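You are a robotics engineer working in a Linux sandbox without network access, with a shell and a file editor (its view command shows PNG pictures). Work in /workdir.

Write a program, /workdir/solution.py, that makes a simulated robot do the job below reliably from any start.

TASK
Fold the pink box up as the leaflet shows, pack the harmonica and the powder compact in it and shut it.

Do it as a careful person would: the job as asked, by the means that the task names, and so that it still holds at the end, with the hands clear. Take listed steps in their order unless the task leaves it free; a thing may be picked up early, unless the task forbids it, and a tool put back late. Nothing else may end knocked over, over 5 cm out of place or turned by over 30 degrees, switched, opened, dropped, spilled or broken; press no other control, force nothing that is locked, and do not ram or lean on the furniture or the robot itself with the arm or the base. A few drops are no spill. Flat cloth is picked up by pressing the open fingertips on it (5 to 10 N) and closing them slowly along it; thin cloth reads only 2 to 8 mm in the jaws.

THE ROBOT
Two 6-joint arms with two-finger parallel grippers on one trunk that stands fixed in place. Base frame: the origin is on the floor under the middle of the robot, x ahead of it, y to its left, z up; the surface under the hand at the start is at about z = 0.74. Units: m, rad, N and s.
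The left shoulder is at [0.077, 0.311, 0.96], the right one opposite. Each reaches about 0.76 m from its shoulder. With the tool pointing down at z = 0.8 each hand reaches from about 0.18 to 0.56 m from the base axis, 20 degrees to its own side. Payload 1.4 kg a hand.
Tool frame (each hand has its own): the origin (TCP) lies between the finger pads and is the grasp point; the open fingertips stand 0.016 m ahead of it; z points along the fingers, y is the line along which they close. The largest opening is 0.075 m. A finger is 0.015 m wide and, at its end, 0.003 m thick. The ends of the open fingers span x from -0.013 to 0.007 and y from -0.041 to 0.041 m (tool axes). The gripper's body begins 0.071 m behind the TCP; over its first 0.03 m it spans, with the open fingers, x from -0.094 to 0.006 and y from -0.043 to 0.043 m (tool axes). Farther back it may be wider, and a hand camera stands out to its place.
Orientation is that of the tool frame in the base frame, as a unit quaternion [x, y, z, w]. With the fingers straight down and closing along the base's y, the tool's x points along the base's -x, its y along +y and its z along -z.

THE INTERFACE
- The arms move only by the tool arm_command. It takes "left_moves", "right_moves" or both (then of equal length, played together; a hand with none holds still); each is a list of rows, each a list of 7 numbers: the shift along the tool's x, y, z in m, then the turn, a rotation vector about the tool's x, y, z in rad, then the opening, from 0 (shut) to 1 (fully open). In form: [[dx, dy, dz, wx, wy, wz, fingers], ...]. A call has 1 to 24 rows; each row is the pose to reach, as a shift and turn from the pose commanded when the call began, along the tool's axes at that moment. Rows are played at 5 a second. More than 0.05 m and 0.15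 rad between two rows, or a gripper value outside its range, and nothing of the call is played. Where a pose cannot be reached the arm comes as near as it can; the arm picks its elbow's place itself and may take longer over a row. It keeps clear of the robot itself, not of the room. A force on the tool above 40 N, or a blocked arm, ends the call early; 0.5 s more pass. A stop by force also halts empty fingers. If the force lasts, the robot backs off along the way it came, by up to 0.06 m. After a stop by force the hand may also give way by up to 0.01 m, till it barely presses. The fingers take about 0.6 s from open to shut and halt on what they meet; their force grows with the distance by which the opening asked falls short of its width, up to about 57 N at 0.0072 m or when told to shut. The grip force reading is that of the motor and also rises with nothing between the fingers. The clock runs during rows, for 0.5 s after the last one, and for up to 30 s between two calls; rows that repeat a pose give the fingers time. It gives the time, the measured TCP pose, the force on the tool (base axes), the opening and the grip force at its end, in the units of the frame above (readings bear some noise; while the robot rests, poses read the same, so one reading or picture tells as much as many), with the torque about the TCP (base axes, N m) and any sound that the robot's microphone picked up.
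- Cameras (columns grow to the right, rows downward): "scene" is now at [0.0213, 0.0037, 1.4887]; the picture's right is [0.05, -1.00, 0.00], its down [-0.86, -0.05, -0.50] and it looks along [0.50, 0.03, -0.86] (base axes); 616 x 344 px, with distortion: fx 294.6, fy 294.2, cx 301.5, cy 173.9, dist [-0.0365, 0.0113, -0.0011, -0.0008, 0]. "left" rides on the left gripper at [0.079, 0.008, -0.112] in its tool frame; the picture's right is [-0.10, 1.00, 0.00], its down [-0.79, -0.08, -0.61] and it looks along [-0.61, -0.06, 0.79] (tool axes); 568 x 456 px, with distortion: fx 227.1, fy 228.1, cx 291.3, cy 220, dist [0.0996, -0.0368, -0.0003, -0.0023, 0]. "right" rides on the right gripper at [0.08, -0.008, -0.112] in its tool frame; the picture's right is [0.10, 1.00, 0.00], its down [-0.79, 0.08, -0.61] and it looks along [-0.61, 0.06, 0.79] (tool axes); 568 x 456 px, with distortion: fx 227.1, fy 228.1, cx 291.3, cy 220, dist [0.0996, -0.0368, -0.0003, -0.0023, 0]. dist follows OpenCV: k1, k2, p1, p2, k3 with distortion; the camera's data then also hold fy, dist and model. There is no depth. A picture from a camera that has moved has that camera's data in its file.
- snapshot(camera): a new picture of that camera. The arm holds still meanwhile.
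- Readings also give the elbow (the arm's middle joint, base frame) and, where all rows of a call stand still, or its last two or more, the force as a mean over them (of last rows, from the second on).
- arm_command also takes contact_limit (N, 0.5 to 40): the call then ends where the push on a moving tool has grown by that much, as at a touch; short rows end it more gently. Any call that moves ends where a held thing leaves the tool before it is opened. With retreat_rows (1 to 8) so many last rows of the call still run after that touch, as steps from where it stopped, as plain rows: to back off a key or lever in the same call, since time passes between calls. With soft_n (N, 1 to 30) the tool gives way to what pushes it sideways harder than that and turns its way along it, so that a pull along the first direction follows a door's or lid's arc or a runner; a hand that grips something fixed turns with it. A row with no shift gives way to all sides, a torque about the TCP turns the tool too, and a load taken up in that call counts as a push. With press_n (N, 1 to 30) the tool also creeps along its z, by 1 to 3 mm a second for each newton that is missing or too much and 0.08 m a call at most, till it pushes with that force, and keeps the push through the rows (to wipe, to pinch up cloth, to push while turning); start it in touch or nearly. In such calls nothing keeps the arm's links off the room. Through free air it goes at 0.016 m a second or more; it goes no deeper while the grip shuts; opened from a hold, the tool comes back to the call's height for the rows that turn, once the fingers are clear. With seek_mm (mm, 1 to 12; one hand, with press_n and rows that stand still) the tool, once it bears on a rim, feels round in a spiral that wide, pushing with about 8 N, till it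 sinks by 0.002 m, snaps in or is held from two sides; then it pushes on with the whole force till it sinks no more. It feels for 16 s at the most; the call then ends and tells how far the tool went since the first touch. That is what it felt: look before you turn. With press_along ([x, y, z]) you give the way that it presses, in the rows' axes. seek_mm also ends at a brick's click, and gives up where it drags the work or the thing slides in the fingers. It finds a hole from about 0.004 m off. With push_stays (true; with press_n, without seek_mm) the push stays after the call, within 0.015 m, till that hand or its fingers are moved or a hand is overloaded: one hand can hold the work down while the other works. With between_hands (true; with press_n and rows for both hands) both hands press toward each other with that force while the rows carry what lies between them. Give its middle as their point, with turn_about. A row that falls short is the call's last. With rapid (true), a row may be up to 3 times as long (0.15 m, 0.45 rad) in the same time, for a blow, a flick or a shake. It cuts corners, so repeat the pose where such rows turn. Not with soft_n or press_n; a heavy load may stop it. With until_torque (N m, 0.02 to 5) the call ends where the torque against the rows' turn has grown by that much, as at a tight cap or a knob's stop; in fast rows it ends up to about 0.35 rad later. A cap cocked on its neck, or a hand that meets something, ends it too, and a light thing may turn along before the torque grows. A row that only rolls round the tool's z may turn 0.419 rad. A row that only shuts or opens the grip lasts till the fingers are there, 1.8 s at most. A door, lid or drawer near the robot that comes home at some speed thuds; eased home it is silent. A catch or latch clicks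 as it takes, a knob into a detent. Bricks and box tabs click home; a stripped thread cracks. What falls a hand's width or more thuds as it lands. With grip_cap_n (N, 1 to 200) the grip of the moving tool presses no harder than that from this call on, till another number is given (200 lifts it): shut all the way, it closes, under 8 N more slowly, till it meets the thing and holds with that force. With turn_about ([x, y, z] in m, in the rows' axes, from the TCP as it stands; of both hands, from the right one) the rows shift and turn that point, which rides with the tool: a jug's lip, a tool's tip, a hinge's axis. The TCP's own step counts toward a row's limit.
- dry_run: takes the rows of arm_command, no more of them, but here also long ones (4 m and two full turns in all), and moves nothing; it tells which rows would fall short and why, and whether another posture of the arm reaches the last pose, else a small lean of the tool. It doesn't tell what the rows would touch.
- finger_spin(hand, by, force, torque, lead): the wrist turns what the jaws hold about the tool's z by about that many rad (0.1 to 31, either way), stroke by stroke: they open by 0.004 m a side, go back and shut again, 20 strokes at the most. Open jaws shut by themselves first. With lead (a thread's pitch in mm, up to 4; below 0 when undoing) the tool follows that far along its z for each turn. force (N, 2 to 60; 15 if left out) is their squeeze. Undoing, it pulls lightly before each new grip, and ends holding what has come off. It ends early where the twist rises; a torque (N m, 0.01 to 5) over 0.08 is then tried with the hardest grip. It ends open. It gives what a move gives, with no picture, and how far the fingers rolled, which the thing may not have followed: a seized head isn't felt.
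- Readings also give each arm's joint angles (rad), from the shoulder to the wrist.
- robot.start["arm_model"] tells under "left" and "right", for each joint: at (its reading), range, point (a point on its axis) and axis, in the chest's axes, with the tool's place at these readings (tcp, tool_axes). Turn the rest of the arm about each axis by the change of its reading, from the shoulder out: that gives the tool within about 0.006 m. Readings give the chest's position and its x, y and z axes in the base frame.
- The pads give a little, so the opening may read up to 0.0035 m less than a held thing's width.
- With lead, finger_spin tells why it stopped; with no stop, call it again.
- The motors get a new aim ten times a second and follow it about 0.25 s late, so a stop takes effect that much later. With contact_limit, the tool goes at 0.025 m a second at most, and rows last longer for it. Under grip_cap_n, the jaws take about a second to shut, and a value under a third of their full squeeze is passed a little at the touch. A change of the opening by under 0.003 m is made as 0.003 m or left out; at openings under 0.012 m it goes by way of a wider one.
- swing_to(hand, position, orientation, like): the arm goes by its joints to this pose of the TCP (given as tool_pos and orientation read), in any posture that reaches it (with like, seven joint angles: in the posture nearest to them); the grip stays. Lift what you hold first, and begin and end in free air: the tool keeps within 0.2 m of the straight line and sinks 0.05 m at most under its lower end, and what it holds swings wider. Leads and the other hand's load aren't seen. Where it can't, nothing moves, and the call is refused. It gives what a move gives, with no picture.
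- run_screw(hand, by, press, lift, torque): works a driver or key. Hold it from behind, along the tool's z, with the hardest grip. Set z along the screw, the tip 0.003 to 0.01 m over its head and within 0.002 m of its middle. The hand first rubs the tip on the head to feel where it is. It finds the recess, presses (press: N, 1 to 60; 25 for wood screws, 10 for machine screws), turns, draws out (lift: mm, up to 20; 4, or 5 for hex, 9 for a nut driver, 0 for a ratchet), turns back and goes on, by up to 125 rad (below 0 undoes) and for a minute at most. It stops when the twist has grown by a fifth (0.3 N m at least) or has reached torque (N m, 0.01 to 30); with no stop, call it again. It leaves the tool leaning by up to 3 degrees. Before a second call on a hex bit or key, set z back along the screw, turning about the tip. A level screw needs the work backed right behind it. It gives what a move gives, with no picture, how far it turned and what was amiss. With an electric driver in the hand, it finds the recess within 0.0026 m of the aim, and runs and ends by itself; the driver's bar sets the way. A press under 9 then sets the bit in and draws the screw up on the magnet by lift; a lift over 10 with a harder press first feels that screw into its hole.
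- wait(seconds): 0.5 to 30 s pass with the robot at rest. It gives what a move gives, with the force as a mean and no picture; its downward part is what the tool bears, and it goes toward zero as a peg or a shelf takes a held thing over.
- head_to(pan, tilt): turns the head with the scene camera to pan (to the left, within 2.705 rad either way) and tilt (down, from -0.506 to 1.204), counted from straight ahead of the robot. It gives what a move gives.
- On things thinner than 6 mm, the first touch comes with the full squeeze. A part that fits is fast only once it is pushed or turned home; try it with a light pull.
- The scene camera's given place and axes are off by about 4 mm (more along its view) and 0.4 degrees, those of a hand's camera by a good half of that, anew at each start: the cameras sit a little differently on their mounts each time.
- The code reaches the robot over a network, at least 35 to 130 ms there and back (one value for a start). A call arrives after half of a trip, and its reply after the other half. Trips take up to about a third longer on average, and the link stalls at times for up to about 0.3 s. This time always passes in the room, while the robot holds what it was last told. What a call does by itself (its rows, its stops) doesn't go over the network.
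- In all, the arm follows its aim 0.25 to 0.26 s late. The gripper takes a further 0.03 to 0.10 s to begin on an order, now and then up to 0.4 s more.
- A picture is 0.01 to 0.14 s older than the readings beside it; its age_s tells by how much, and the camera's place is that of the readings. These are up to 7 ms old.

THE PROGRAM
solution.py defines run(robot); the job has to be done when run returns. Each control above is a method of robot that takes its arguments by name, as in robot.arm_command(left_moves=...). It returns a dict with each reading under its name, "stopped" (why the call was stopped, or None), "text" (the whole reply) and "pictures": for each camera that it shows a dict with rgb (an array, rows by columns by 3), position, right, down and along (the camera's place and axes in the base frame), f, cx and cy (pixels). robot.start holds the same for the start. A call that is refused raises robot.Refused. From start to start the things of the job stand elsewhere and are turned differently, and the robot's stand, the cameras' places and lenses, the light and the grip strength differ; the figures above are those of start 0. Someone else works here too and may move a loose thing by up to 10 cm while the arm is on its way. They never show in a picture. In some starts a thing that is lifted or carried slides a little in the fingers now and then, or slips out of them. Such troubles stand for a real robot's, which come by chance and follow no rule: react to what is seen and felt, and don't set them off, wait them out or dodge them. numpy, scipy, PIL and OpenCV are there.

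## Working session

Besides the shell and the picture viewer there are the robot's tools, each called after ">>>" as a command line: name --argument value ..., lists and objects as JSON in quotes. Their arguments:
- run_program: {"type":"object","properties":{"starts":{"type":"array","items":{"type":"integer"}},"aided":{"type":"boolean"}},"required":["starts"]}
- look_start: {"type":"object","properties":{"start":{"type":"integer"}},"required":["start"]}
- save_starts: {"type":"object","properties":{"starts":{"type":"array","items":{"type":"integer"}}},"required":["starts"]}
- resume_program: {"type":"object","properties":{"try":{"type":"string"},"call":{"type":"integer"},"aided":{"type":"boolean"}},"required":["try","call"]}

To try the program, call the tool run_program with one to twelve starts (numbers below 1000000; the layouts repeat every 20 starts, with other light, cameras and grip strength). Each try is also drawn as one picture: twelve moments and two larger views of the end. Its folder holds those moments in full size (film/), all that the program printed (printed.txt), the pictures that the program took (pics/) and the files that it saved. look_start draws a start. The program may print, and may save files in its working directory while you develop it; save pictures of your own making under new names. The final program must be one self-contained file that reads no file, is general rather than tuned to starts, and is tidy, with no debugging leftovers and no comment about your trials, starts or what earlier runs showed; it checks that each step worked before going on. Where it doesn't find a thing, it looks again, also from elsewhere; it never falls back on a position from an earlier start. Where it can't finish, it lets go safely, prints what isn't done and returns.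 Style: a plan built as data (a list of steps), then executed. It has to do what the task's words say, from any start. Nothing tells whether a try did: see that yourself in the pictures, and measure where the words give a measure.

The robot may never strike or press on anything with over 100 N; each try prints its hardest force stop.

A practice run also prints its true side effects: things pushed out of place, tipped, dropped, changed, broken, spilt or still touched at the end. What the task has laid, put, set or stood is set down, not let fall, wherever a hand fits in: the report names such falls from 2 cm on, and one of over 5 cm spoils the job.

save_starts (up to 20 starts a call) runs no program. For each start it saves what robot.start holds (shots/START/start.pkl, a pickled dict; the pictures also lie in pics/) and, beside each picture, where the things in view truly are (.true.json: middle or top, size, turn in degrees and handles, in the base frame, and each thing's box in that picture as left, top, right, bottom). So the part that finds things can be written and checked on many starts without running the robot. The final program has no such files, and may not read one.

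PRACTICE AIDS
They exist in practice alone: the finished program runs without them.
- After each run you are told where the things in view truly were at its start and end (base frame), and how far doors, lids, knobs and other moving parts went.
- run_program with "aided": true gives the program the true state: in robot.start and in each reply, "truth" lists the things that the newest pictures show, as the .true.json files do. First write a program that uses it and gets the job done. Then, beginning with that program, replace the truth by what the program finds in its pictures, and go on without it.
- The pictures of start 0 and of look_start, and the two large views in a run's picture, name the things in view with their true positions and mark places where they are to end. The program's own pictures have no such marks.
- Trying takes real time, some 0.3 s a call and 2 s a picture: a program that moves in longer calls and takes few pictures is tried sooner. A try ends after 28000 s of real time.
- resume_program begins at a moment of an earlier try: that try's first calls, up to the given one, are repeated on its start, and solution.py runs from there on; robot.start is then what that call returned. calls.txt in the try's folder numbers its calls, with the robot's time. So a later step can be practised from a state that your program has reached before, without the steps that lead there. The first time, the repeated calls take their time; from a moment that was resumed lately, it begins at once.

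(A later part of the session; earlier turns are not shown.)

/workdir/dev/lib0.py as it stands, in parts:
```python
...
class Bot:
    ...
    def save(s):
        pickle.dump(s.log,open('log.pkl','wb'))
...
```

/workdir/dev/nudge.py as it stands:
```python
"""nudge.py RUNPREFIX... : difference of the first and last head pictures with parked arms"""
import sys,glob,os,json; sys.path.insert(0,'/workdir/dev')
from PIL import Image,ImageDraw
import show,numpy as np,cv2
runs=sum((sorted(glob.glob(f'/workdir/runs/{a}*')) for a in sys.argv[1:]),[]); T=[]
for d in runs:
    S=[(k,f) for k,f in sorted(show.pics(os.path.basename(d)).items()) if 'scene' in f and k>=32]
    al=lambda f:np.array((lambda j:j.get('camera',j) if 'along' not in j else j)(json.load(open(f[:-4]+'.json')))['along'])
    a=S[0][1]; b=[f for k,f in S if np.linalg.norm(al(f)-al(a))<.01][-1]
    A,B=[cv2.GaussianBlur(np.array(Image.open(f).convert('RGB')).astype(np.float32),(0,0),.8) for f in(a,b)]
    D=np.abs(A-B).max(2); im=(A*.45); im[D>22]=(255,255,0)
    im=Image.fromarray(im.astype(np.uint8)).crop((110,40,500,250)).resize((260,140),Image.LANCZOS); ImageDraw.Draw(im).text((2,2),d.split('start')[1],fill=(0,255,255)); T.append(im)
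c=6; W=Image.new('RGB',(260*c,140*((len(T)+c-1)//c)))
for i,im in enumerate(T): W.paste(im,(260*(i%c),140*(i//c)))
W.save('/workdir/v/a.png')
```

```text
start 406: the program ran to its end; ended at 865 s after 499 calls; force stops 0; side effects: none; picture: runs/120_start406/film.png
truly, at the start (base frame, m): pink box middle [0.325, -0.097, 0.741], turned 26.0 degrees; harmonica middle [0.525, 0.135, 0.749], turned 163.0 degrees; pink box inside top [0.324, -0.096, 0.743], turned 26.0 degrees; powder compact middle [0.547, -0.206, 0.748], turned -85.0 degrees; cedar ring middle [0.285, 0.455, 0.79], turned -81.0 degrees; folded orange t-shirt middle [0.286, 0.46, 0.771], turned -89.0 degrees; folded red t-shirt middle [0.285, 0.452, 0.75], turned -91.0 degrees; cedar block middle [0.245, -0.485, 0.779], turned -73.0 degrees; brush middle [0.32, -0.485, 0.784], turned -88.0 degrees; folded grey shorts middle [0.286, -0.482, 0.763], turned -89.0 degrees; blue shorts middle [0.521, 0.43, 0.775], its own corners (two of the hem, then the upper outer ends) [[0.472, 0.446, 0.745], [0.514, 0.33, 0.745], [0.555, 0.378, 0.745], [0.552, 0.423, 0.745]], the middle of its top edge [0.615, 0.459, 0.749], 26% lying open; tub middle [0.517, 0.43, 0.777], turned -90.0 degrees; folded black shorts middle [0.273, -0.492, 0.747], turned -91.0 degrees; pink box left front ear middle [0.271, -0.239, 0.741], turned to -0.0 degrees (shut 90.0, open 0.0); green t-shirt middle [0.52, -0.451, 0.776], its own corners (two of the hem, then the upper outer ends) [[0.441, -0.455, 0.745], [0.513, -0.447, 0.745], [0.569, -0.549, 0.745], [0.465, -0.374, 0.745]], the middle of its top edge [0.604, -0.474, 0.749], 21% lying open; white tray middle [0.517, -0.46, 0.765], turned -90.0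 degrees
truly, at the end (base frame, m): pink box middle [0.375, -0.1, 0.741], turned -5.0 degrees; harmonica middle [0.372, -0.07, 0.752], turned 175.0 degrees; cedar ring middle [0.285, 0.455, 0.79], turned -81.0 degrees; folded orange t-shirt middle [0.286, 0.46, 0.771], turned -89.0 degrees; brush middle [0.32, -0.485, 0.784], turned -88.0 degrees; cedar block middle [0.245, -0.485, 0.779], turned -73.0 degrees; folded grey shorts middle [0.286, -0.482, 0.763], turned -89.0 degrees; folded red t-shirt middle [0.285, 0.452, 0.75], turned -91.0 degrees; pink box wall top middle [0.369, -0.173, 0.801], turned to 90.2 degrees (shut 90.0, open 0.0); folded black shorts middle [0.273, -0.492, 0.747], turned -91.0 degrees; pink box left front ear middle [0.317, -0.169, 0.771], turned to 89.6 degrees (shut 90.0, open 0.0); pink box front wall middle [0.369, -0.177, 0.771], turned to 89.5 degrees (shut 90.0, open 0.0); pink box inner wall middle [0.369, -0.17, 0.771], turned to 89.1 degrees (shut 90.0, open 0.0); pink box lid flap middle [0.37, -0.165, 0.775], turned to 87.5 degrees (shut 90.0, open 0.0); blue shorts middle [0.521, 0.43, 0.775], its own corners (two of the hem, then the upper outer ends) [[0.472, 0.446, 0.745], [0.514, 0.33, 0.745], [0.555, 0.378, 0.745], [0.552, 0.423, 0.745]], the middle of its top edge [0.615, 0.459, 0.749], 26% lying open; green t-shirt middle [0.52, -0.451, 0.776], its own corners (two of the hem, then the upper outer ends) [[0.441, -0.455, 0.745], [0.513, -0.447, 0.745], [0.569, -0.549, 0.745], [0.465, -0.374, 0.745]], the middle of its top edge [0.604, -0.474, 0.749], 21% lying open
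truly, parts that move: pink box left front ear turns from 90 (shut) to 0 (open) degrees: -0 at the start, -37.9 to 161.8 on the way, 89.6 at the end; pink box inner wall turns from 90 (shut) to 0 (open) degrees: -0 at the start, -0 to 104.1 on the way, 89.1 at the end; pink box wall top turns from 90 (shut) to 0 (open) degrees: -0 at the start, -0.4 to 97.9 on the way, 90.2 at the end; pink box front wall turns from 90 (shut) to 0 (open) degrees: -0 at the start, -0.9 to 90.6 on the way, 89.5 at the end; pink box right back ear turns from 90 (shut) to 0 (open) degrees: 0 at the start, -34.5 to 172.1 on the way, 89.5 at the end; pink box back wall turns from 90 (shut) to 0 (open) degrees: -0 at the start, -2.5 to 90.5 on the way, 87.9 at the end; pink box right lid wing turns from 90 (shut) to 0 (open) degrees: 0 at the start, 0 to 172 on the way, 97.6 at the end; pink box lid turns from 90 (shut) to 0 (open) degrees: -0 at the start, -4 to 92.4 on the way, 92.3 at the end
Trouble while trying to make room for the blank: the powder compact is not in the jaws
Trouble while trying to pack the powder compact: the powder compact is not in the jaws
The box is folded, packed and shut.

start 407: the program ran to its end; ended at 746 s after 435 calls; force stops 2, the hardest at 40 N; side effects: none; picture: runs/120_start407/film.png
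truly, at the start (base frame, m): pink box middle [0.341, 0.164, 0.741], turned 8.0 degrees; harmonica middle [0.581, 0.31, 0.749], turned -76.0 degrees; pink box inside top [0.34, 0.166, 0.743], turned 8.0 degrees; powder compact middle [0.593, -0.073, 0.748], turned -75.0 degrees; cedar block middle [0.295, -0.335, 0.779], turned -73.0 degrees; brush middle [0.37, -0.335, 0.784], turned -88.0 degrees; cedar ring middle [0.335, 0.605, 0.79], turned -81.0 degrees; folded grey shorts middle [0.336, -0.332, 0.763], turned -89.0 degrees; folded orange t-shirt middle [0.336, 0.61, 0.771], turned -89.0 degrees; folded black shorts middle [0.323, -0.342, 0.747], turned -91.0 degrees; folded red t-shirt middle [0.335, 0.602, 0.75], turned -91.0 degrees; pink box lid flap middle [0.3, 0.465, 0.741], turned to 0.0 degrees (shut 90.0, open 0.0); pink box left lid wing middle [0.214, 0.359, 0.741], turned to 0.0 degrees (shut 90.0, open 0.0); pink box lid middle [0.313, 0.369, 0.741], turned to 0.0 degrees (shut 90.0, open 0.0); green t-shirt middle [0.57, -0.301, 0.776], its own corners (two of the hem, then the upper outer ends) [[0.491, -0.305, 0.745], [0.563, -0.297, 0.745], [0.619, -0.399, 0.745], [0.515, -0.224, 0.745]], the middle of its top edge [0.654, -0.324, 0.749], 21% lying open; white tray middle [0.567, -0.31, 0.765], turned -90.0 degrees
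truly, at the end (base frame, m): pink box middle [0.375, 0.026, 0.741], turned -6.0 degrees; harmonica middle [0.372, 0.054, 0.752], turned -7.0 degrees; cedar block middle [0.295, -0.335, 0.779], turned -73.0 degrees; brush middle [0.37, -0.335, 0.784], turned -88.0 degrees; folded grey shorts middle [0.336, -0.332, 0.763], turned -89.0 degrees; folded black shorts middle [0.323, -0.342, 0.747], turned -91.0 degrees; cedar ring middle [0.335, 0.605, 0.79], turned -81.0 degrees; folded orange t-shirt middle [0.336, 0.61, 0.771], turned -89.0 degrees; pink box left back ear middle [0.331, 0.104, 0.771], turned to 89.8 degrees (shut 90.0, open 0.0); folded red t-shirt middle [0.335, 0.602, 0.75], turned -91.0 degrees; green t-shirt middle [0.57, -0.301, 0.776], its own corners (two of the hem, then the upper outer ends) [[0.491, -0.305, 0.745], [0.563, -0.297, 0.745], [0.619, -0.399, 0.745], [0.515, -0.224, 0.745]], the middle of its top edge [0.654, -0.324, 0.749], 21% lying open; pink box back wall middle [0.384, 0.103, 0.771], turned to 87.9 degrees (shut 90.0, open 0.0); white tray middle [0.567, -0.31, 0.765], turned -90.0 degrees; pink box wall top middle [0.367, -0.047, 0.801], turned to 89.1 degrees (shut 90.0, open 0.0); pink box right back ear middle [0.435, 0.093, 0.771], turned to 89.5 degrees (shut 90.0, open 0.0); pink box front wall middle [0.367, -0.051, 0.771], turned to 89.5 degrees (shut 90.0, open 0.0)
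truly, parts that move: pink box lid flap turns from 90 (shut) to 0 (open) degrees: 0 at the start, 0 to 138.3 on the way, 87.8 at the end; pink box left lid wing turns from 90 (shut) to 0 (open) degrees: 0 at the start, 0 to 172 on the way, 92 at the end; pink box lid turns from 90 (shut) to 0 (open) degrees: 0 at the start, -6.1 to 92.7 on the way, 92 at the end; pink box right lid wing turns from 90 (shut) to 0 (open) degrees: 0 at the start, 0 to 172 on the way, 97.4 at the end; pink box back wall turns from 90 (shut) to 0 (open) degrees: -0 at the start, -2.1 to 90.5 on the way, 87.9 at the end; pink box left back ear turns from 90 (shut) to 0 (open) degrees: 0 at the start, -33.6 to 172.1 on the way, 89.8 at the end; pink box right back ear turns from 90 (shut) to 0 (open) degrees: 0 at the start, -30.5 to 172.1 on the way, 89.5 at the end; pink box front wall turns from 90 (shut) to 0 (open) degrees: -0 at the start, -0.5 to 90.6 on the way, 89.5 at the end
Trouble while trying to fold the near wing: the left arm's move ended early: stopped in row 3 (left hand): the force on the tool passed its limit at 40 N (the readings are from after the stop); the commanded pose is now the measured one
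Trouble while trying to fold the near wing: the left arm's move ended early: stopped in row 2 (left hand): the force on the tool passed its limit at 40 N (the readings are from after the stop); the commanded pose is now the measured one
The box is folded, packed and shut.

start 409: the program ran to its end; ended at 744 s after 437 calls; force stops 0; side effects: none; picture: runs/120_start409/film.png
truly, at the start (base frame, m): pink box middle [0.331, -0.015, 0.741], turned 0.0 degrees; harmonica middle [0.513, 0.227, 0.749], turned 18.0 degrees; pink box inside top [0.331, -0.013, 0.743], turned 0.0 degrees; powder compact middle [0.532, -0.206, 0.748], turned -120.0 degrees; cedar ring middle [0.285, 0.505, 0.79], turned -81.0 degrees; cedar block middle [0.245, -0.435, 0.779], turned -73.0 degrees; brush middle [0.32, -0.435, 0.784], turned -88.0 degrees; folded orange t-shirt middle [0.286, 0.51, 0.771], turned -89.0 degrees; folded grey shorts middle [0.286, -0.432, 0.763], turned -89.0 degrees; folded black shorts middle [0.273, -0.442, 0.747], turned -91.0 degrees; folded red t-shirt middle [0.285, 0.502, 0.75], turned -91.0 degrees; pink box lid flap middle [0.333, 0.289, 0.741], turned to 0.0 degrees (shut 90.0, open 0.0); green t-shirt middle [0.52, -0.401, 0.776], its own corners (two of the hem, then the upper outer ends) [[0.441, -0.405, 0.745], [0.513, -0.397, 0.745], [0.569, -0.499, 0.745], [0.465, -0.324, 0.745]], the middle of its top edge [0.604, -0.424, 0.749], 21% lying open; blue shorts middle [0.521, 0.48, 0.775], its own corners (two of the hem, then the upper outer ends) [[0.472, 0.496, 0.745], [0.514, 0.38, 0.745], [0.555, 0.428, 0.745], [0.552, 0.473, 0.745]], the middle of its top edge [0.615, 0.509, 0.749], 26% lying open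; tub middle [0.517, 0.48, 0.777], turned -90.0 degrees; white tray middle [0.517, -0.41, 0.765], turned -90.0 degrees
truly, at the end (base frame, m): pink box middle [0.367, -0.063, 0.741], turned -4.0 degrees; harmonica middle [0.366, -0.033, 0.752], turned -3.0 degrees; powder compact middle [0.363, -0.087, 0.751], turned -74.0 degrees; brush middle [0.32, -0.435, 0.784], turned -88.0 degrees; cedar block middle [0.245, -0.435, 0.779], turned -73.0 degrees; folded grey shorts middle [0.286, -0.432, 0.763], turned -89.0 degrees; cedar ring middle [0.285, 0.505, 0.79], turned -81.0 degrees; folded black shorts middle [0.273, -0.442, 0.747], turned -91.0 degrees; folded orange t-shirt middle [0.286, 0.51, 0.771], turned -89.0 degrees; folded red t-shirt middle [0.285, 0.502, 0.75], turned -91.0 degrees; pink box wall top middle [0.362, -0.136, 0.801], turned to 89.7 degrees (shut 90.0, open 0.0); green t-shirt middle [0.52, -0.401, 0.776], its own corners (two of the hem, then the upper outer ends) [[0.441, -0.405, 0.745], [0.513, -0.397, 0.745], [0.569, -0.499, 0.745], [0.465, -0.324, 0.745]], the middle of its top edge [0.604, -0.424, 0.749], 21% lying open; pink box left front ear middle [0.31, -0.133, 0.771], turned to 89.6 degrees (shut 90.0, open 0.0); pink box front wall middle [0.362, -0.14, 0.771], turned to 89.5 degrees (shut 90.0, open 0.0); pink box lid flap middle [0.363, -0.128, 0.779], turned to 88.9 degrees (shut 90.0, open 0.0); pink box inner wall middle [0.363, -0.132, 0.771], turned to 89.6 degrees (shut 90.0, open 0.0)
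truly, parts that move: pink box lid flap turns from 90 (shut) to 0 (open) degrees: 0 at the start, 0 to 141.7 on the way, 88.9 at the end; pink box inner wall turns from 90 (shut) to 0 (open) degrees: -0 at the start, -0 to 107.5 on the way, 89.6 at the end; pink box lid turns from 90 (shut) to 0 (open) degrees: 0 at the start, -5.9 to 93.6 on the way, 90.8 at the end; pink box left lid wing turns from 90 (shut) to 0 (open) degrees: 0 at the start, 0 to 172 on the way, 91.6 at the end; pink box back wall turns from 90 (shut) to 0 (open) degrees: -0 at the start, -1.2 to 90.5 on the way, 87.8 at the end; pink box left back ear turns from 90 (shut) to 0 (open) degrees: 0 at the start, -32.8 to 172.1 on the way, 90.4 at the end; pink box left side turns from 90 (shut) to 0 (open) degrees: -0 at the start, -0 to 150.5 on the way, 89.7 at the end; pink box right back ear turns from 90 (shut) to 0 (open) degrees: 0 at the start, -33.2 to 172 on the way, 89.5 at the end
The box is folded, packed and shut.

start 410: the program ran to its end; ended at 714 s after 412 calls; force stops 0; side effects: none; picture: runs/120_start410/film.png
truly, at the start (base frame, m): pink box middle [0.351, 0.054, 0.741], turned 23.0 degrees; harmonica middle [0.589, 0.187, 0.749], turned -7.0 degrees; pink box inside top [0.35, 0.056, 0.743], turned 23.0 degrees; powder compact middle [0.608, -0.156, 0.748], turned -63.0 degrees; cedar block middle [0.295, -0.435, 0.779], turned -73.0 degrees; cedar ring middle [0.335, 0.505, 0.79], turned -81.0 degrees; brush middle [0.37, -0.435, 0.784], turned -88.0 degrees; folded grey shorts middle [0.336, -0.432, 0.763], turned -89.0 degrees; folded orange t-shirt middle [0.336, 0.51, 0.771], turned -89.0 degrees; folded black shorts middle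 [0.323, -0.442, 0.747], turned -91.0 degrees; folded red t-shirt middle [0.335, 0.502, 0.75], turned -91.0 degrees; pink box lid flap middle [0.231, 0.333, 0.741], turned to 0.0 degrees (shut 90.0, open 0.0); pink box right lid wing middle [0.359, 0.287, 0.741], turned to 0.0 degrees (shut 90.0, open 0.0); pink box lid middle [0.269, 0.245, 0.741], turned to -0.0 degrees (shut 90.0, open 0.0); green t-shirt middle [0.57, -0.401, 0.776], its own corners (two of the hem, then the upper outer ends) [[0.491, -0.405, 0.745], [0.563, -0.397, 0.745], [0.619, -0.499, 0.745], [0.515, -0.324, 0.745]], the middle of its top edge [0.654, -0.424, 0.749], 21% lying open; white tray middle [0.567, -0.41, 0.765], turned -90.0 degrees
truly, at the end (base frame, m): pink box middle [0.37, -0.062, 0.741], turned -5.0 degrees; harmonica middle [0.372, -0.031, 0.752], turned -3.0 degrees; cedar block middle [0.295, -0.435, 0.779], turned -73.0 degrees; brush middle [0.37, -0.435, 0.784], turned -88.0 degrees; folded grey shorts middle [0.336, -0.432, 0.763], turned -89.0 degrees; cedar ring middle [0.335, 0.505, 0.79], turned -81.0 degrees; folded black shorts middle [0.323, -0.442, 0.747], turned -91.0 degrees; folded orange t-shirt middle [0.336, 0.51, 0.771], turned -89.0 degrees; folded red t-shirt middle [0.335, 0.502, 0.75], turned -91.0 degrees; pink box wall top middle [0.364, -0.135, 0.8], turned to 91.1 degrees (shut 90.0, open 0.0); pink box left front ear middle [0.312, -0.131, 0.771], turned to 89.6 degrees (shut 90.0, open 0.0); pink box front wall middle [0.363, -0.139, 0.771], turned to 89.5 degrees (shut 90.0, open 0.0); pink box inner wall middle [0.364, -0.132, 0.771], turned to 88.2 degrees (shut 90.0, open 0.0); pink box lid flap middle [0.364, -0.127, 0.775], turned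 to 87.5 degrees (shut 90.0, open 0.0); green t-shirt middle [0.57, -0.401, 0.776], its own corners (two of the hem, then the upper outer ends) [[0.491, -0.405, 0.745], [0.563, -0.397, 0.745], [0.619, -0.499, 0.745], [0.515, -0.324, 0.745]], the middle of its top edge [0.654, -0.424, 0.749], 21% lying open; white tray middle [0.567, -0.41, 0.765], turned -90.0 degrees
truly, parts that move: pink box lid flap turns from 90 (shut) to 0 (open) degrees: 0 at the start, 0 to 140.9 on the way, 87.5 at the end; pink box right lid wing turns from 90 (shut) to 0 (open) degrees: 0 at the start, 0 to 172 on the way, 98.2 at the end; pink box lid turns from 90 (shut) to 0 (open) degrees: -0 at the start, -6.6 to 93.7 on the way, 92.3 at the end; pink box left lid wing turns from 90 (shut) to 0 (open) degrees: 0 at the start, 0 to 172 on the way, 91.7 at the end; pink box right back ear turns from 90 (shut) to 0 (open) degrees: 0 at the start, -31.5 to 172.1 on the way, 89.8 at the end; pink box back wall turns from 90 (shut) to 0 (open) degrees: -0 at the start, -0.6 to 90.5 on the way, 87.9 at the end; pink box right side turns from 90 (shut) to 0 (open) degrees: -0 at the start, -0 to 150.1 on the way, 89.7 at the end; pink box left back ear turns from 90 (shut) to 0 (open) degrees: 0 at the start, -34.3 to 172.1 on the way, 90.1 at the end
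The box is folded, packed and shut.

start 412: the program ran to its end; ended at 731 s after 428 calls; force stops 0; side effects: none; picture: runs/120_start412/film.png
truly, at the start (base frame, m): pink box middle [0.345, -0.061, 0.741], turned 7.0 degrees; harmonica middle [0.579, 0.163, 0.749], turned -152.0 degrees; pink box inside top [0.345, -0.059, 0.743], turned 7.0 degrees; powder compact middle [0.607, -0.176, 0.748], turned -69.0 degrees; cedar ring middle [0.335, 0.455, 0.79], turned -81.0 degrees; folded orange t-shirt middle [0.336, 0.46, 0.771], turned -89.0 degrees; folded red t-shirt middle [0.335, 0.452, 0.75], turned -91.0 degrees; pink box left front ear middle [0.248, -0.177, 0.741], turned to -0.0 degrees (shut 90.0, open 0.0); pink box front wall middle [0.359, -0.166, 0.741], turned to -0.0 degrees (shut 90.0, open 0.0); pink box wall top middle [0.363, -0.199, 0.741], turned to -0.0 degrees (shut 90.0, open 0.0); pink box inner wall middle [0.367, -0.231, 0.741], turned to -0.0 degrees (shut 90.0, open 0.0); pink box left side middle [0.235, -0.075, 0.741], turned to -0.0 degrees (shut 90.0, open 0.0); pink box lid flap middle [0.306, 0.24, 0.741], turned to 0.0 degrees (shut 90.0, open 0.0); pink box right front ear middle [0.468, -0.148, 0.741], turned to -0.0 degrees (shut 90.0, open 0.0); pink box left back ear middle [0.222, 0.027, 0.741], turned to 0.0 degrees (shut 90.0, open 0.0); pink box right side middle [0.455, -0.047, 0.741], turned to -0.0 degrees (shut 90.0, open 0.0)
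truly, at the end (base frame, m): pink box middle [0.376, -0.105, 0.741], turned -5.0 degrees; harmonica middle [0.375, -0.076, 0.752], turned -4.0 degrees; pink box inside top [0.376, -0.103, 0.743], turned -5.0 degrees; powder compact middle [0.373, -0.133, 0.751], turned 18.0 degrees; cedar ring middle [0.335, 0.455, 0.79], turned -81.0 degrees; folded orange t-shirt middle [0.336, 0.46, 0.771], turned -89.0 degrees; cedar block middle [0.295, -0.485, 0.779], turned -73.0 degrees; brush middle [0.37, -0.485, 0.784], turned -88.0 degrees; folded grey shorts middle [0.336, -0.482, 0.763], turned -89.0 degrees; folded red t-shirt middle [0.335, 0.452, 0.75], turned -91.0 degrees; pink box wall top middle [0.37, -0.178, 0.801], turned to 89.4 degrees (shut 90.0, open 0.0); folded black shorts middle [0.323, -0.492, 0.747], turned -91.0 degrees; pink box left front ear middle [0.318, -0.173, 0.771], turned to 89.6 degrees (shut 90.0, open 0.0); pink box front wall middle [0.37, -0.181, 0.771], turned to 89.5 degrees (shut 90.0, open 0.0); pink box inner wall middle [0.37, -0.174, 0.771], turned to 89.9 degrees (shut 90.0, open 0.0); pink box lid flap middle [0.371, -0.17, 0.775], turned to 87.4 degrees (shut 90.0, open 0.0)
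truly, parts that move: pink box left front ear turns from 90 (shut) to 0 (open) degrees: -0 at the start, -34 to 161.9 on the way, 89.6 at the end; pink box front wall turns from 90 (shut) to 0 (open) degrees: -0 at the start, -0.4 to 90.7 on the way, 89.5 at the end; pink box wall top turns from 90 (shut) to 0 (open) degrees: -0 at the start, -0.4 to 97.9 on the way, 89.4 at the end; pink box inner wall turns from 90 (shut) to 0 (open) degrees: -0 at the start, -0 to 108.1 on the way, 89.9 at the end; pink box left side turns from 90 (shut) to 0 (open) degrees: -0 at the start, -0 to 150.9 on the way, 89.7 at the end; pink box lid flap turns from 90 (shut) to 0 (open) degrees: 0 at the start, 0 to 140.8 on the way, 87.4 at the end; pink box right front ear turns from 90 (shut) to 0 (open) degrees: -0 at the start, -32 to 158.6 on the way, 89.9 at the end; pink box left back ear turns from 90 (shut) to 0 (open) degrees: 0 at the start, -34.3 to 172.1 on the way, 89.9 at the end
The box is folded, packed and shut.

start 413: the program ran to its end; ended at 728 s after 417 calls; force stops 0; side effects: none; picture: runs/120_start413/film.png
truly, at the start (base frame, m): pink box middle [0.373, -0.081, 0.741], turned 12.0 degrees; harmonica middle [0.581, 0.203, 0.749], turned 152.0 degrees; pink box inside top [0.373, -0.08, 0.743], turned 12.0 degrees; powder compact middle [0.572, -0.249, 0.748], turned -73.0 degrees; cedar block middle [0.295, -0.485, 0.779], turned -73.0 degrees; brush middle [0.37, -0.485, 0.784], turned -88.0 degrees; folded grey shorts middle [0.336, -0.482, 0.763], turned -89.0 degrees; folded black shorts middle [0.323, -0.492, 0.747], turned -91.0 degrees; cedar ring middle [0.335, 0.455, 0.79], turned -81.0 degrees; folded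 orange t-shirt middle [0.336, 0.46, 0.771], turned -89.0 degrees; folded red t-shirt middle [0.335, 0.452, 0.75], turned -91.0 degrees; green t-shirt middle [0.57, -0.451, 0.776], its own corners (two of the hem, then the upper outer ends) [[0.491, -0.455, 0.745], [0.563, -0.447, 0.745], [0.619, -0.549, 0.745], [0.515, -0.374, 0.745]], the middle of its top edge [0.654, -0.474, 0.749], 21% lying open; pink box lid flap middle [0.309, 0.215, 0.741], turned to 0.0 degrees (shut 90.0, open 0.0); white tray middle [0.567, -0.46, 0.765], turned -90.0 degrees; blue shorts middle [0.571, 0.43, 0.775], its own corners (two of the hem, then the upper outer ends) [[0.522, 0.446, 0.745], [0.564, 0.33, 0.745], [0.605, 0.379, 0.745], [0.602, 0.423, 0.745]], the middle of its top edge [0.665, 0.459, 0.749], 26% lying open; tub middle [0.567, 0.43, 0.777], turned -90.0 degrees
truly, at the end (base frame, m): pink box middle [0.372, -0.101, 0.741], turned -5.0 degrees; harmonica middle [0.367, -0.07, 0.752], turned 176.0 degrees; powder compact middle [0.368, -0.126, 0.751], turned 53.0 degrees; cedar ring middle [0.335, 0.455, 0.79], turned -81.0 degrees; cedar block middle [0.295, -0.485, 0.779], turned -73.0 degrees; folded orange t-shirt middle [0.336, 0.46, 0.771], turned -89.0 degrees; brush middle [0.37, -0.485, 0.784], turned -88.0 degrees; folded grey shorts middle [0.336, -0.482, 0.763], turned -89.0 degrees; folded red t-shirt middle [0.335, 0.452, 0.75], turned -91.0 degrees; folded black shorts middle [0.323, -0.492, 0.747], turned -91.0 degrees; pink box wall top middle [0.365, -0.175, 0.801], turned to 81.3 degrees (shut 90.0, open 0.0); pink box left front ear middle [0.313, -0.17, 0.771], turned to 89.6 degrees (shut 90.0, open 0.0); pink box front wall middle [0.365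, -0.178, 0.771], turned to 89.6 degrees (shut 90.0, open 0.0); pink box inner wall middle [0.366, -0.171, 0.772], turned to 98.0 degrees (shut 90.0, open 0.0); pink box lid flap middle [0.366, -0.166, 0.775], turned to 87.5 degrees (shut 90.0, open 0.0); pink box lid middle [0.372, -0.094, 0.8], turned to 92.3 degrees (shut 90.0, open 0.0)
truly, parts that move: pink box lid flap turns from 90 (shut) to 0 (open) degrees: 0 at the start, 0 to 140.9 on the way, 87.5 at the end; pink box inner wall turns from 90 (shut) to 0 (open) degrees: -0 at the start, -0 to 108.3 on the way, 98 at the end; pink box left front ear turns from 90 (shut) to 0 (open) degrees: -0 at the start, -33.1 to 162.2 on the way, 89.6 at the end; pink box wall top turns from 90 (shut) to 0 (open) degrees: -0 at the start, -0.4 to 84 on the way, 81.3 at the end; pink box front wall turns from 90 (shut) to 0 (open) degrees: -0 at the start, -1 to 90.8 on the way, 89.6 at the end; pink box back wall turns from 90 (shut) to 0 (open) degrees: -0 at the start, -1.4 to 90.4 on the way, 87.9 at the end; pink box lid turns from 90 (shut) to 0 (open) degrees: 0 at the start, -5.2 to 92.4 on the way, 92.3 at the end; pink box right back ear turns from 90 (shut) to 0 (open) degrees: 0 at the start, -33.2 to 172 on the way, 89.5 at the end
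The box is folded, packed and shut.

start 414: the program ran to its end; ended at 766 s after 453 calls; force stops 0; side effects: none; picture: runs/120_start414/film.png
truly, at the start (base frame, m): pink box middle [0.357, 0.058, 0.741], turned 36.0 degrees; harmonica middle [0.548, 0.211, 0.749], turned -112.0 degrees; pink box inside top [0.356, 0.059, 0.743], turned 36.0 degrees; powder compact middle [0.597, -0.151, 0.748], turned -85.0 degrees; cedar ring middle [0.335, 0.505, 0.79], turned -81.0 degrees; folded orange t-shirt middle [0.336, 0.51, 0.771], turned -89.0 degrees; folded red t-shirt middle [0.335, 0.502, 0.75], turned -91.0 degrees; cedar block middle [0.295, -0.435, 0.779], turned -73.0 degrees; brush middle [0.37, -0.435, 0.784], turned -88.0 degrees; folded grey shorts middle [0.336, -0.432, 0.763], turned -89.0 degrees; folded black shorts middle [0.323, -0.442, 0.747], turned -91.0 degrees; blue shorts middle [0.571, 0.48, 0.775], its own corners (two of the hem, then the upper outer ends) [[0.522, 0.496, 0.745], [0.564, 0.38, 0.745], [0.605, 0.429, 0.745], [0.602, 0.473, 0.745]], the middle of its top edge [0.665, 0.509, 0.749], 26% lying open; tub middle [0.567, 0.48, 0.777], turned -90.0 degrees; pink box right lid wing middle [0.314, 0.287, 0.741], turned to 0.0 degrees (shut 90.0, open 0.0); pink box lid flap middle [0.179, 0.304, 0.741], turned to 0.0 degrees (shut 90.0, open 0.0); green t-shirt middle [0.57, -0.401, 0.776], its own corners (two of the hem, then the upper outer ends) [[0.491, -0.405, 0.745], [0.563, -0.397, 0.745], [0.619, -0.499, 0.745], [0.515, -0.324, 0.745]], the middle of its top edge [0.654, -0.424, 0.749], 21% lying open
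truly, at the end (base frame, m): pink box middle [0.381, -0.057, 0.741], turned -4.0 degrees; harmonica middle [0.377, -0.027, 0.752], turned 176.0 degrees; cedar block middle [0.295, -0.435, 0.779], turned -73.0 degrees; brush middle [0.37, -0.435, 0.784], turned -88.0 degrees; folded grey shorts middle [0.336, -0.432, 0.763], turned -89.0 degrees; cedar ring middle [0.335, 0.505, 0.79], turned -81.0 degrees; folded black shorts middle [0.323, -0.442, 0.747], turned -91.0 degrees; folded orange t-shirt middle [0.336, 0.51, 0.771], turned -89.0 degrees; folded red t-shirt middle [0.335, 0.502, 0.75], turned -91.0 degrees; pink box wall top middle [0.375, -0.131, 0.801], turned to 83.0 degrees (shut 90.0, open 0.0); pink box left front ear middle [0.323, -0.127, 0.771], turned to 89.6 degrees (shut 90.0, open 0.0); pink box front wall middle [0.375, -0.134, 0.771], turned to 89.6 degrees (shut 90.0, open 0.0); pink box inner wall middle [0.376, -0.127, 0.772], turned to 96.2 degrees (shut 90.0, open 0.0); pink box lid flap middle [0.376, -0.122, 0.774], turned to 87.2 degrees (shut 90.0, open 0.0); green t-shirt middle [0.57, -0.401, 0.776], its own corners (two of the hem, then the upper outer ends) [[0.491, -0.405, 0.745], [0.563, -0.397, 0.745], [0.619, -0.499, 0.745], [0.515, -0.324, 0.745]], the middle of its top edge [0.654, -0.424, 0.749], 21% lying open; white tray middle [0.567, -0.41, 0.765], turned -90.0 degrees
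truly, parts that move: pink box right lid wing turns from 90 (shut) to 0 (open) degrees: 0 at the start, 0 to 172 on the way, 97.4 at the end; pink box lid flap turns from 90 (shut) to 0 (open) degrees: 0 at the start, 0 to 138.1 on the way, 87.2 at the end; pink box lid turns from 90 (shut) to 0 (open) degrees: -0 at the start, -3.5 to 92.9 on the way, 92.7 at the end; pink box right back ear turns from 90 (shut) to 0 (open) degrees: 0 at the start, -29.2 to 172.1 on the way, 89.5 at the end; pink box back wall turns from 90 (shut) to 0 (open) degrees: -0 at the start, -3.2 to 90.4 on the way, 87.9 at the end; pink box right side turns from 90 (shut) to 0 (open) degrees: -0 at the start, -0 to 149.5 on the way, 89.6 at the end; pink box left back ear turns from 90 (shut) to 0 (open) degrees: 0 at the start, -34.8 to 172 on the way, 90.2 at the end; pink box left side turns from 90 (shut) to 0 (open) degrees: -0 at the start, -0 to 151 on the way, 89.7 at the end
Trouble while trying to pack the powder compact: the powder compact is not in the jaws
The box is folded, packed and shut.

start 415: the program ran to its end; ended at 752 s after 442 calls; force stops 0; side effects: none; picture: runs/120_start415/film.png
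truly, at the start (base frame, m): pink box middle [0.346, 0.005, 0.741], turned 11.0 degrees; harmonica middle [0.534, 0.226, 0.749], turned -171.0 degrees; pink box inside top [0.346, 0.007, 0.743], turned 11.0 degrees; powder compact middle [0.552, -0.183, 0.748], turned -84.0 degrees; cedar ring middle [0.285, 0.455, 0.79], turned -81.0 degrees; folded orange t-shirt middle [0.286, 0.46, 0.771], turned -89.0 degrees; folded red t-shirt middle [0.285, 0.452, 0.75], turned -91.0 degrees; pink box lid flap middle [0.287, 0.303, 0.741], turned to 0.0 degrees (shut 90.0, open 0.0); pink box left front ear middle [0.257, -0.117, 0.741], turned to -0.0 degrees (shut 90.0, open 0.0); pink box wall top middle [0.373, -0.132, 0.741], turned to -0.0 degrees (shut 90.0, open 0.0); pink box front wall middle [0.367, -0.099, 0.741], turned to -0.0 degrees (shut 90.0, open 0.0); pink box inner wall middle [0.38, -0.163, 0.741], turned to -0.0 degrees (shut 90.0, open 0.0); pink box left side middle [0.237, -0.017, 0.741], turned to -0.0 degrees (shut 90.0, open 0.0); blue shorts middle [0.521, 0.43, 0.775], its own corners (two of the hem, then the upper outer ends) [[0.472, 0.446, 0.745], [0.514, 0.33, 0.745], [0.555, 0.379, 0.745], [0.552, 0.423, 0.745]], the middle of its top edge [0.615, 0.459, 0.749], 26% lying open; tub middle [0.517, 0.43, 0.777], turned -90.0 degrees; pink box right front ear middle [0.475, -0.074, 0.741], turned to -0.0 degrees (shut 90.0, open 0.0)
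truly, at the end (base frame, m): pink box middle [0.375, -0.107, 0.741], turned -3.0 degrees; harmonica middle [0.372, -0.077, 0.752], turned 178.0 degrees; powder compact middle [0.373, -0.133, 0.751], turned 64.0 degrees; cedar ring middle [0.285, 0.455, 0.79], turned -81.0 degrees; folded orange t-shirt middle [0.286, 0.46, 0.771], turned -89.0 degrees; brush middle [0.32, -0.485, 0.784], turned -88.0 degrees; cedar block middle [0.245, -0.485, 0.779], turned -73.0 degrees; folded grey shorts middle [0.286, -0.482, 0.763], turned -89.0 degrees; folded red t-shirt middle [0.285, 0.452, 0.75], turned -91.0 degrees; pink box wall top middle [0.371, -0.18, 0.801], turned to 90.0 degrees (shut 90.0, open 0.0); folded black shorts middle [0.273, -0.492, 0.747], turned -91.0 degrees; pink box left front ear middle [0.319, -0.177, 0.771], turned to 89.6 degrees (shut 90.0, open 0.0); pink box front wall middle [0.371, -0.184, 0.771], turned to 89.5 degrees (shut 90.0, open 0.0); pink box inner wall middle [0.371, -0.177, 0.771], turned to 89.3 degrees (shut 90.0, open 0.0); pink box lid flap middle [0.371, -0.172, 0.775], turned to 87.5 degrees (shut 90.0, open 0.0); blue shorts middle [0.521, 0.43, 0.775], its own corners (two of the hem, then the upper outer ends) [[0.472, 0.446, 0.745], [0.514, 0.331, 0.745], [0.555, 0.379, 0.745], [0.552, 0.424, 0.745]], the middle of its top edge [0.615, 0.46, 0.749], 26% lying open
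truly, parts that move: pink box lid flap turns from 90 (shut) to 0 (open) degrees: 0 at the start, 0 to 142 on the way, 87.5 at the end; pink box left front ear turns from 90 (shut) to 0 (open) degrees: -0 at the start, -35.2 to 162.3 on the way, 89.6 at the end; pink box wall top turns from 90 (shut) to 0 (open) degrees: -0 at the start, -0.5 to 97.4 on the way, 90 at the end; pink box front wall turns from 90 (shut) to 0 (open) degrees: -0 at the start, -0.4 to 90.8 on the way, 89.5 at the end; pink box inner wall turns from 90 (shut) to 0 (open) degrees: -0 at the start, -0 to 106.8 on the way, 89.3 at the end; pink box left side turns from 90 (shut) to 0 (open) degrees: -0 at the start, -0 to 151.2 on the way, 89.7 at the end; pink box right front ear turns from 90 (shut) to 0 (open) degrees: -0 at the start, -32.1 to 156.5 on the way, 89.6 at the end; pink box lid turns from 90 (shut) to 0 (open) degrees: 0 at the start, -6 to 93.5 on the way, 92.3 at the end
The box is folded, packed and shut.

start 418: the program ran to its end; ended at 795 s after 455 calls; force stops 0; side effects: none; picture: runs/120_start418/film.png
truly, at the start (base frame, m): pink box middle [0.34, -0.044, 0.741], turned 12.0 degrees; harmonica middle [0.511, 0.229, 0.749], turned -52.0 degrees; pink box inside top [0.34, -0.042, 0.743], turned 12.0 degrees; powder compact middle [0.546, -0.201, 0.748], turned -85.0 degrees; cedar ring middle [0.285, 0.505, 0.79], turned -81.0 degrees; folded orange t-shirt middle [0.286, 0.51, 0.771], turned -89.0 degrees; brush middle [0.32, -0.435, 0.784], turned -88.0 degrees; cedar block middle [0.245, -0.435, 0.779], turned -73.0 degrees; folded red t-shirt middle [0.285, 0.502, 0.75], turned -91.0 degrees; folded grey shorts middle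 [0.286, -0.432, 0.763], turned -89.0 degrees; folded black shorts middle [0.273, -0.442, 0.747], turned -91.0 degrees; blue shorts middle [0.521, 0.48, 0.775], its own corners (two of the hem, then the upper outer ends) [[0.472, 0.496, 0.745], [0.514, 0.38, 0.745], [0.555, 0.428, 0.745], [0.552, 0.473, 0.745]], the middle of its top edge [0.615, 0.509, 0.749], 26% lying open; tub middle [0.517, 0.48, 0.777], turned -90.0 degrees; green t-shirt middle [0.52, -0.401, 0.776], its own corners (two of the hem, then the upper outer ends) [[0.441, -0.405, 0.745], [0.513, -0.397, 0.745], [0.569, -0.499, 0.745], [0.465, -0.324, 0.745]], the middle of its top edge [0.604, -0.424, 0.749], 21% lying open; white tray middle [0.517, -0.41, 0.765], turned -90.0 degrees; pink box lid flap middle [0.276, 0.253, 0.741], turned to 0.0 degrees (shut 90.0, open 0.0)
truly, at the end (base frame, m): pink box middle [0.378, -0.064, 0.741], turned -4.0 degrees; harmonica middle [0.378, -0.033, 0.752], turned -4.0 degrees; powder compact middle [0.373, -0.091, 0.751], turned -60.0 degrees; brush middle [0.32, -0.435, 0.784], turned -88.0 degrees; cedar block middle [0.245, -0.435, 0.779], turned -73.0 degrees; folded grey shorts middle [0.286, -0.432, 0.763], turned -89.0 degrees; cedar ring middle [0.285, 0.505, 0.79], turned -81.0 degrees; folded black shorts middle [0.273, -0.442, 0.747], turned -91.0 degrees; folded orange t-shirt middle [0.286, 0.51, 0.771], turned -89.0 degrees; folded red t-shirt middle [0.285, 0.502, 0.75], turned -91.0 degrees; pink box wall top middle [0.373, -0.137, 0.801], turned to 89.1 degrees (shut 90.0, open 0.0); green t-shirt middle [0.52, -0.401, 0.776], its own corners (two of the hem, then the upper outer ends) [[0.441, -0.405, 0.745], [0.513, -0.397, 0.745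], [0.569, -0.499, 0.745], [0.465, -0.324, 0.745]], the middle of its top edge [0.604, -0.424, 0.749], 21% lying open; pink box left front ear middle [0.321, -0.133, 0.771], turned to 89.6 degrees (shut 90.0, open 0.0); pink box front wall middle [0.372, -0.141, 0.771], turned to 89.5 degrees (shut 90.0, open 0.0); pink box inner wall middle [0.373, -0.133, 0.771], turned to 90.2 degrees (shut 90.0, open 0.0); pink box lid flap middle [0.373, -0.129, 0.774], turned to 87.1 degrees (shut 90.0, open 0.0)
truly, parts that move: pink box lid flap turns from 90 (shut) to 0 (open) degrees: 0 at the start, 0 to 138.4 on the way, 87.1 at the end; pink box inner wall turns from 90 (shut) to 0 (open) degrees: -0 at the start, -0 to 105.5 on the way, 90.2 at the end; pink box wall top turns from 90 (shut) to 0 (open) degrees: -0 at the start, -0.4 to 97.8 on the way, 89.1 at the end; pink box left front ear turns from 90 (shut) to 0 (open) degrees: -0 at the start, -32 to 162.3 on the way, 89.6 at the end; pink box back wall turns from 90 (shut) to 0 (open) degrees: -0 at the start, -0.8 to 90.5 on the way, 88 at the end; pink box right back ear turns from 90 (shut) to 0 (open) degrees: 0 at the start, -29.5 to 172.1 on the way, 90.1 at the end; pink box lid turns from 90 (shut) to 0 (open) degrees: 0 at the start, -3.4 to 93.9 on the way, 92.8 at the end; pink box right lid wing turns from 90 (shut) to 0 (open) degrees: 0 at the start, 0 to 172 on the way, 97.4 at the end
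The box is folded, packed and shut.
```

```bash
cd /workdir; export OMP_NUM_THREADS=1; cat dev/ends.py; python dev/ends.py 120; python dev/nudge.py 120
```

```text
"""ends.py RUNPREFIX : the last head picture before the lid is shut, and the last of all, for each start"""
import sys,glob,os; sys.path.insert(0,'/workdir/dev')
from PIL import Image,ImageDraw
import show,json,numpy as np
runs=sorted(glob.glob(f'/workdir/runs/{sys.argv[1]}*')); c=min(6,len(runs)); W=Image.new('RGB',(200*c,300*((len(runs)+c-1)//c)))
for i,d in enumerate(runs):
    P=show.pics(os.path.basename(d)); S=[f for k,f in sorted(P.items()) if 'scene' in f]
    ks=sorted(P); last=max(k for k in ks if 'scene' not in P[k]); before=[P[k] for k in ks if k<last and 'scene' in P[k]][-1]
    for j,f in enumerate((before,S[-1])):
        im=Image.open(f).convert('RGB').crop((230,110,420,252)).resize((200,150),Image.LANCZOS); ImageDraw.Draw(im).text((2,2),d.split('start')[1],fill=(255,255,0)); W.paste(im,(200*(i%c),300*(i//c)+150*j))
W.save('/workdir/v/a.png')
```

View /workdir/v/a.png

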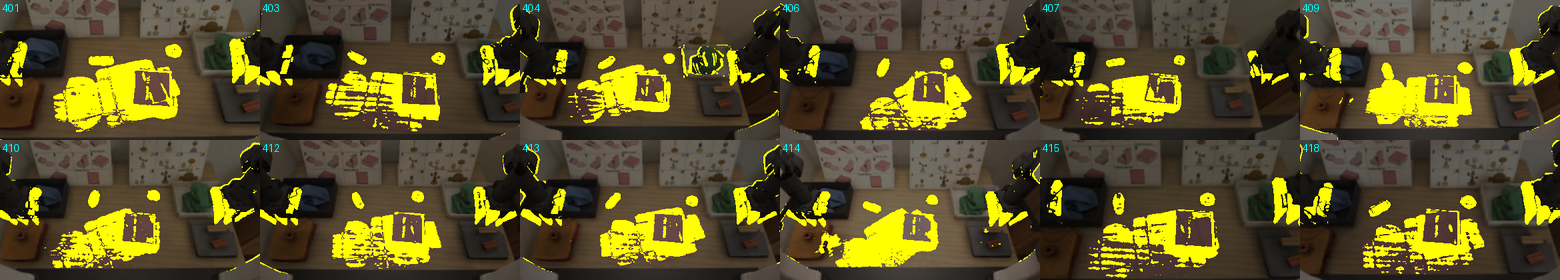

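```bash
cd /workdir; export OMP_NUM_THREADS=1; python dev/ends.py 120; python -c "
from PIL import Image
im=Image.open('v/a.png'); im.resize((im.width*3//2,im.height*3//2),Image.LANCZOS).save('v/a.png')"; for s in 404 406 407 414; do echo == $s; cat runs/120_start$s/printed.txt; done
```

```text
== 404
Trouble while trying to roll the inner wall in: the right arm's move ended early: stopped in row 1 (right hand): the held thing left the tool; the commanded pose is now the measured one
The box is folded, packed and shut.
== 406
Trouble while trying to make room for the blank: the powder compact is not in the jaws
Trouble while trying to pack the powder compact: the powder compact is not in the jaws
The box is folded, packed and shut.
== 407
Trouble while trying to fold the near wing: the left arm's move ended early: stopped in row 3 (left hand): the force on the tool passed its limit at 40 N (the readings are from after the stop); the commanded pose is now the measured one
Trouble while trying to fold the near wing: the left arm's move ended early: stopped in row 2 (left hand): the force on the tool passed its limit at 40 N (the readings are from after the stop); the commanded pose is now the measured one
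The box is folded, packed and shut.
== 414
Trouble while trying to pack the powder compact: the powder compact is not in the jaws
The box is folded, packed and shut.
```

View /workdir/v/a.png

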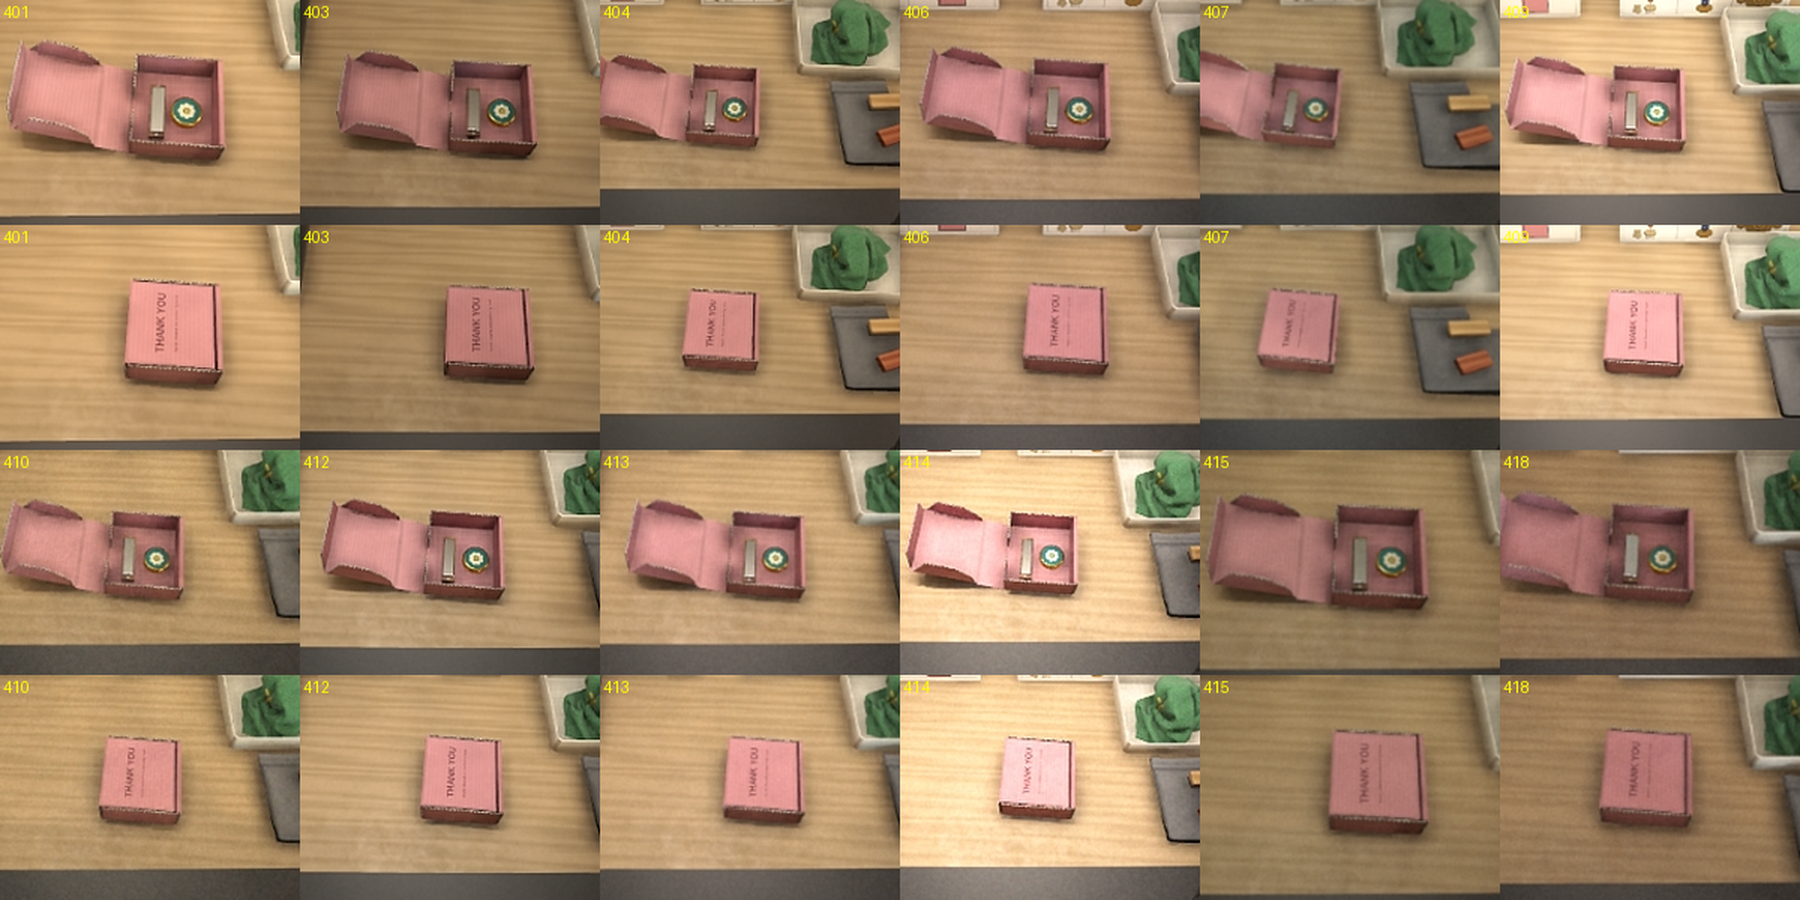

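```bash
cd /workdir; ls runs/120_start406 | head; head -5 runs/120_start406/calls.txt | cut -c1-250; for s in 404 406 407 414; do echo == $s; grep -n -i "stopped\|left the tool\|thud\|heard" runs/120_start$s/calls.txt | cut -c1-260; done; cat dev/show.py | head -40
```

```text
calls.txt
film
film.png
pics
printed.txt
solution.py
1 1.8 s arm_command
2 3.4 s arm_command
3 4.6 s head_to
4 4.7 s snapshot
5 8.0 s arm_command
== 404
== 406
== 407
== 414
"""show.py RUN call[:crop] ... (call numbers of snapshots); RUN:call picks from another run"""
import sys,glob,os
from PIL import Image
def pics(r):
    run=sorted(glob.glob('/workdir/runs/'+(r if r!='-' else '')+'*'))[-1]
    calls=[int(l.split()[0]) for l in open(run+'/calls.txt') if 'snapshot' in l]
    fs=[f for f in sorted(glob.glob(run+'/pics/*.png'),key=lambda f:int(os.path.basename(f).split('_')[0])) if int(os.path.basename(f).split('_')[0])>0]
    return dict(zip(calls[::-1],fs[::-1]))
if __name__=='__main__':
  if len(sys.argv)<3: print([f'{k}{os.path.basename(f).split("_")[1][0]}' for k,f in sorted(pics(sys.argv[1]).items())]); sys.exit()
  ims=[]
  for a in sys.argv[2:]:
    r,a=a.split('/') if '/' in a else (sys.argv[1],a)
    a,*crop=a.split(':'); f=pics(r)[int(a)]
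    im=Image.open(f).convert('RGB')
    if crop: im=im.crop(tuple(map(int,crop[0].split(','))))
    elif 'scene' in f: im=im.crop((170,70,430,265))
    else: im=im.crop((40,0,528,366))
    ims.append(im.resize((480,int(480*im.height/im.width)),Image.LANCZOS))
  n=len(ims); c=min(n,3) if n!=4 else 2; h=max(i.height for i in ims)
  W=Image.new('RGB',(480*c,h*((n+c-1)//c)))
  for i,im in enumerate(ims): W.paste(im,(480*(i%c),h*(i//c)))
  W.save('/workdir/v/a.png')
```

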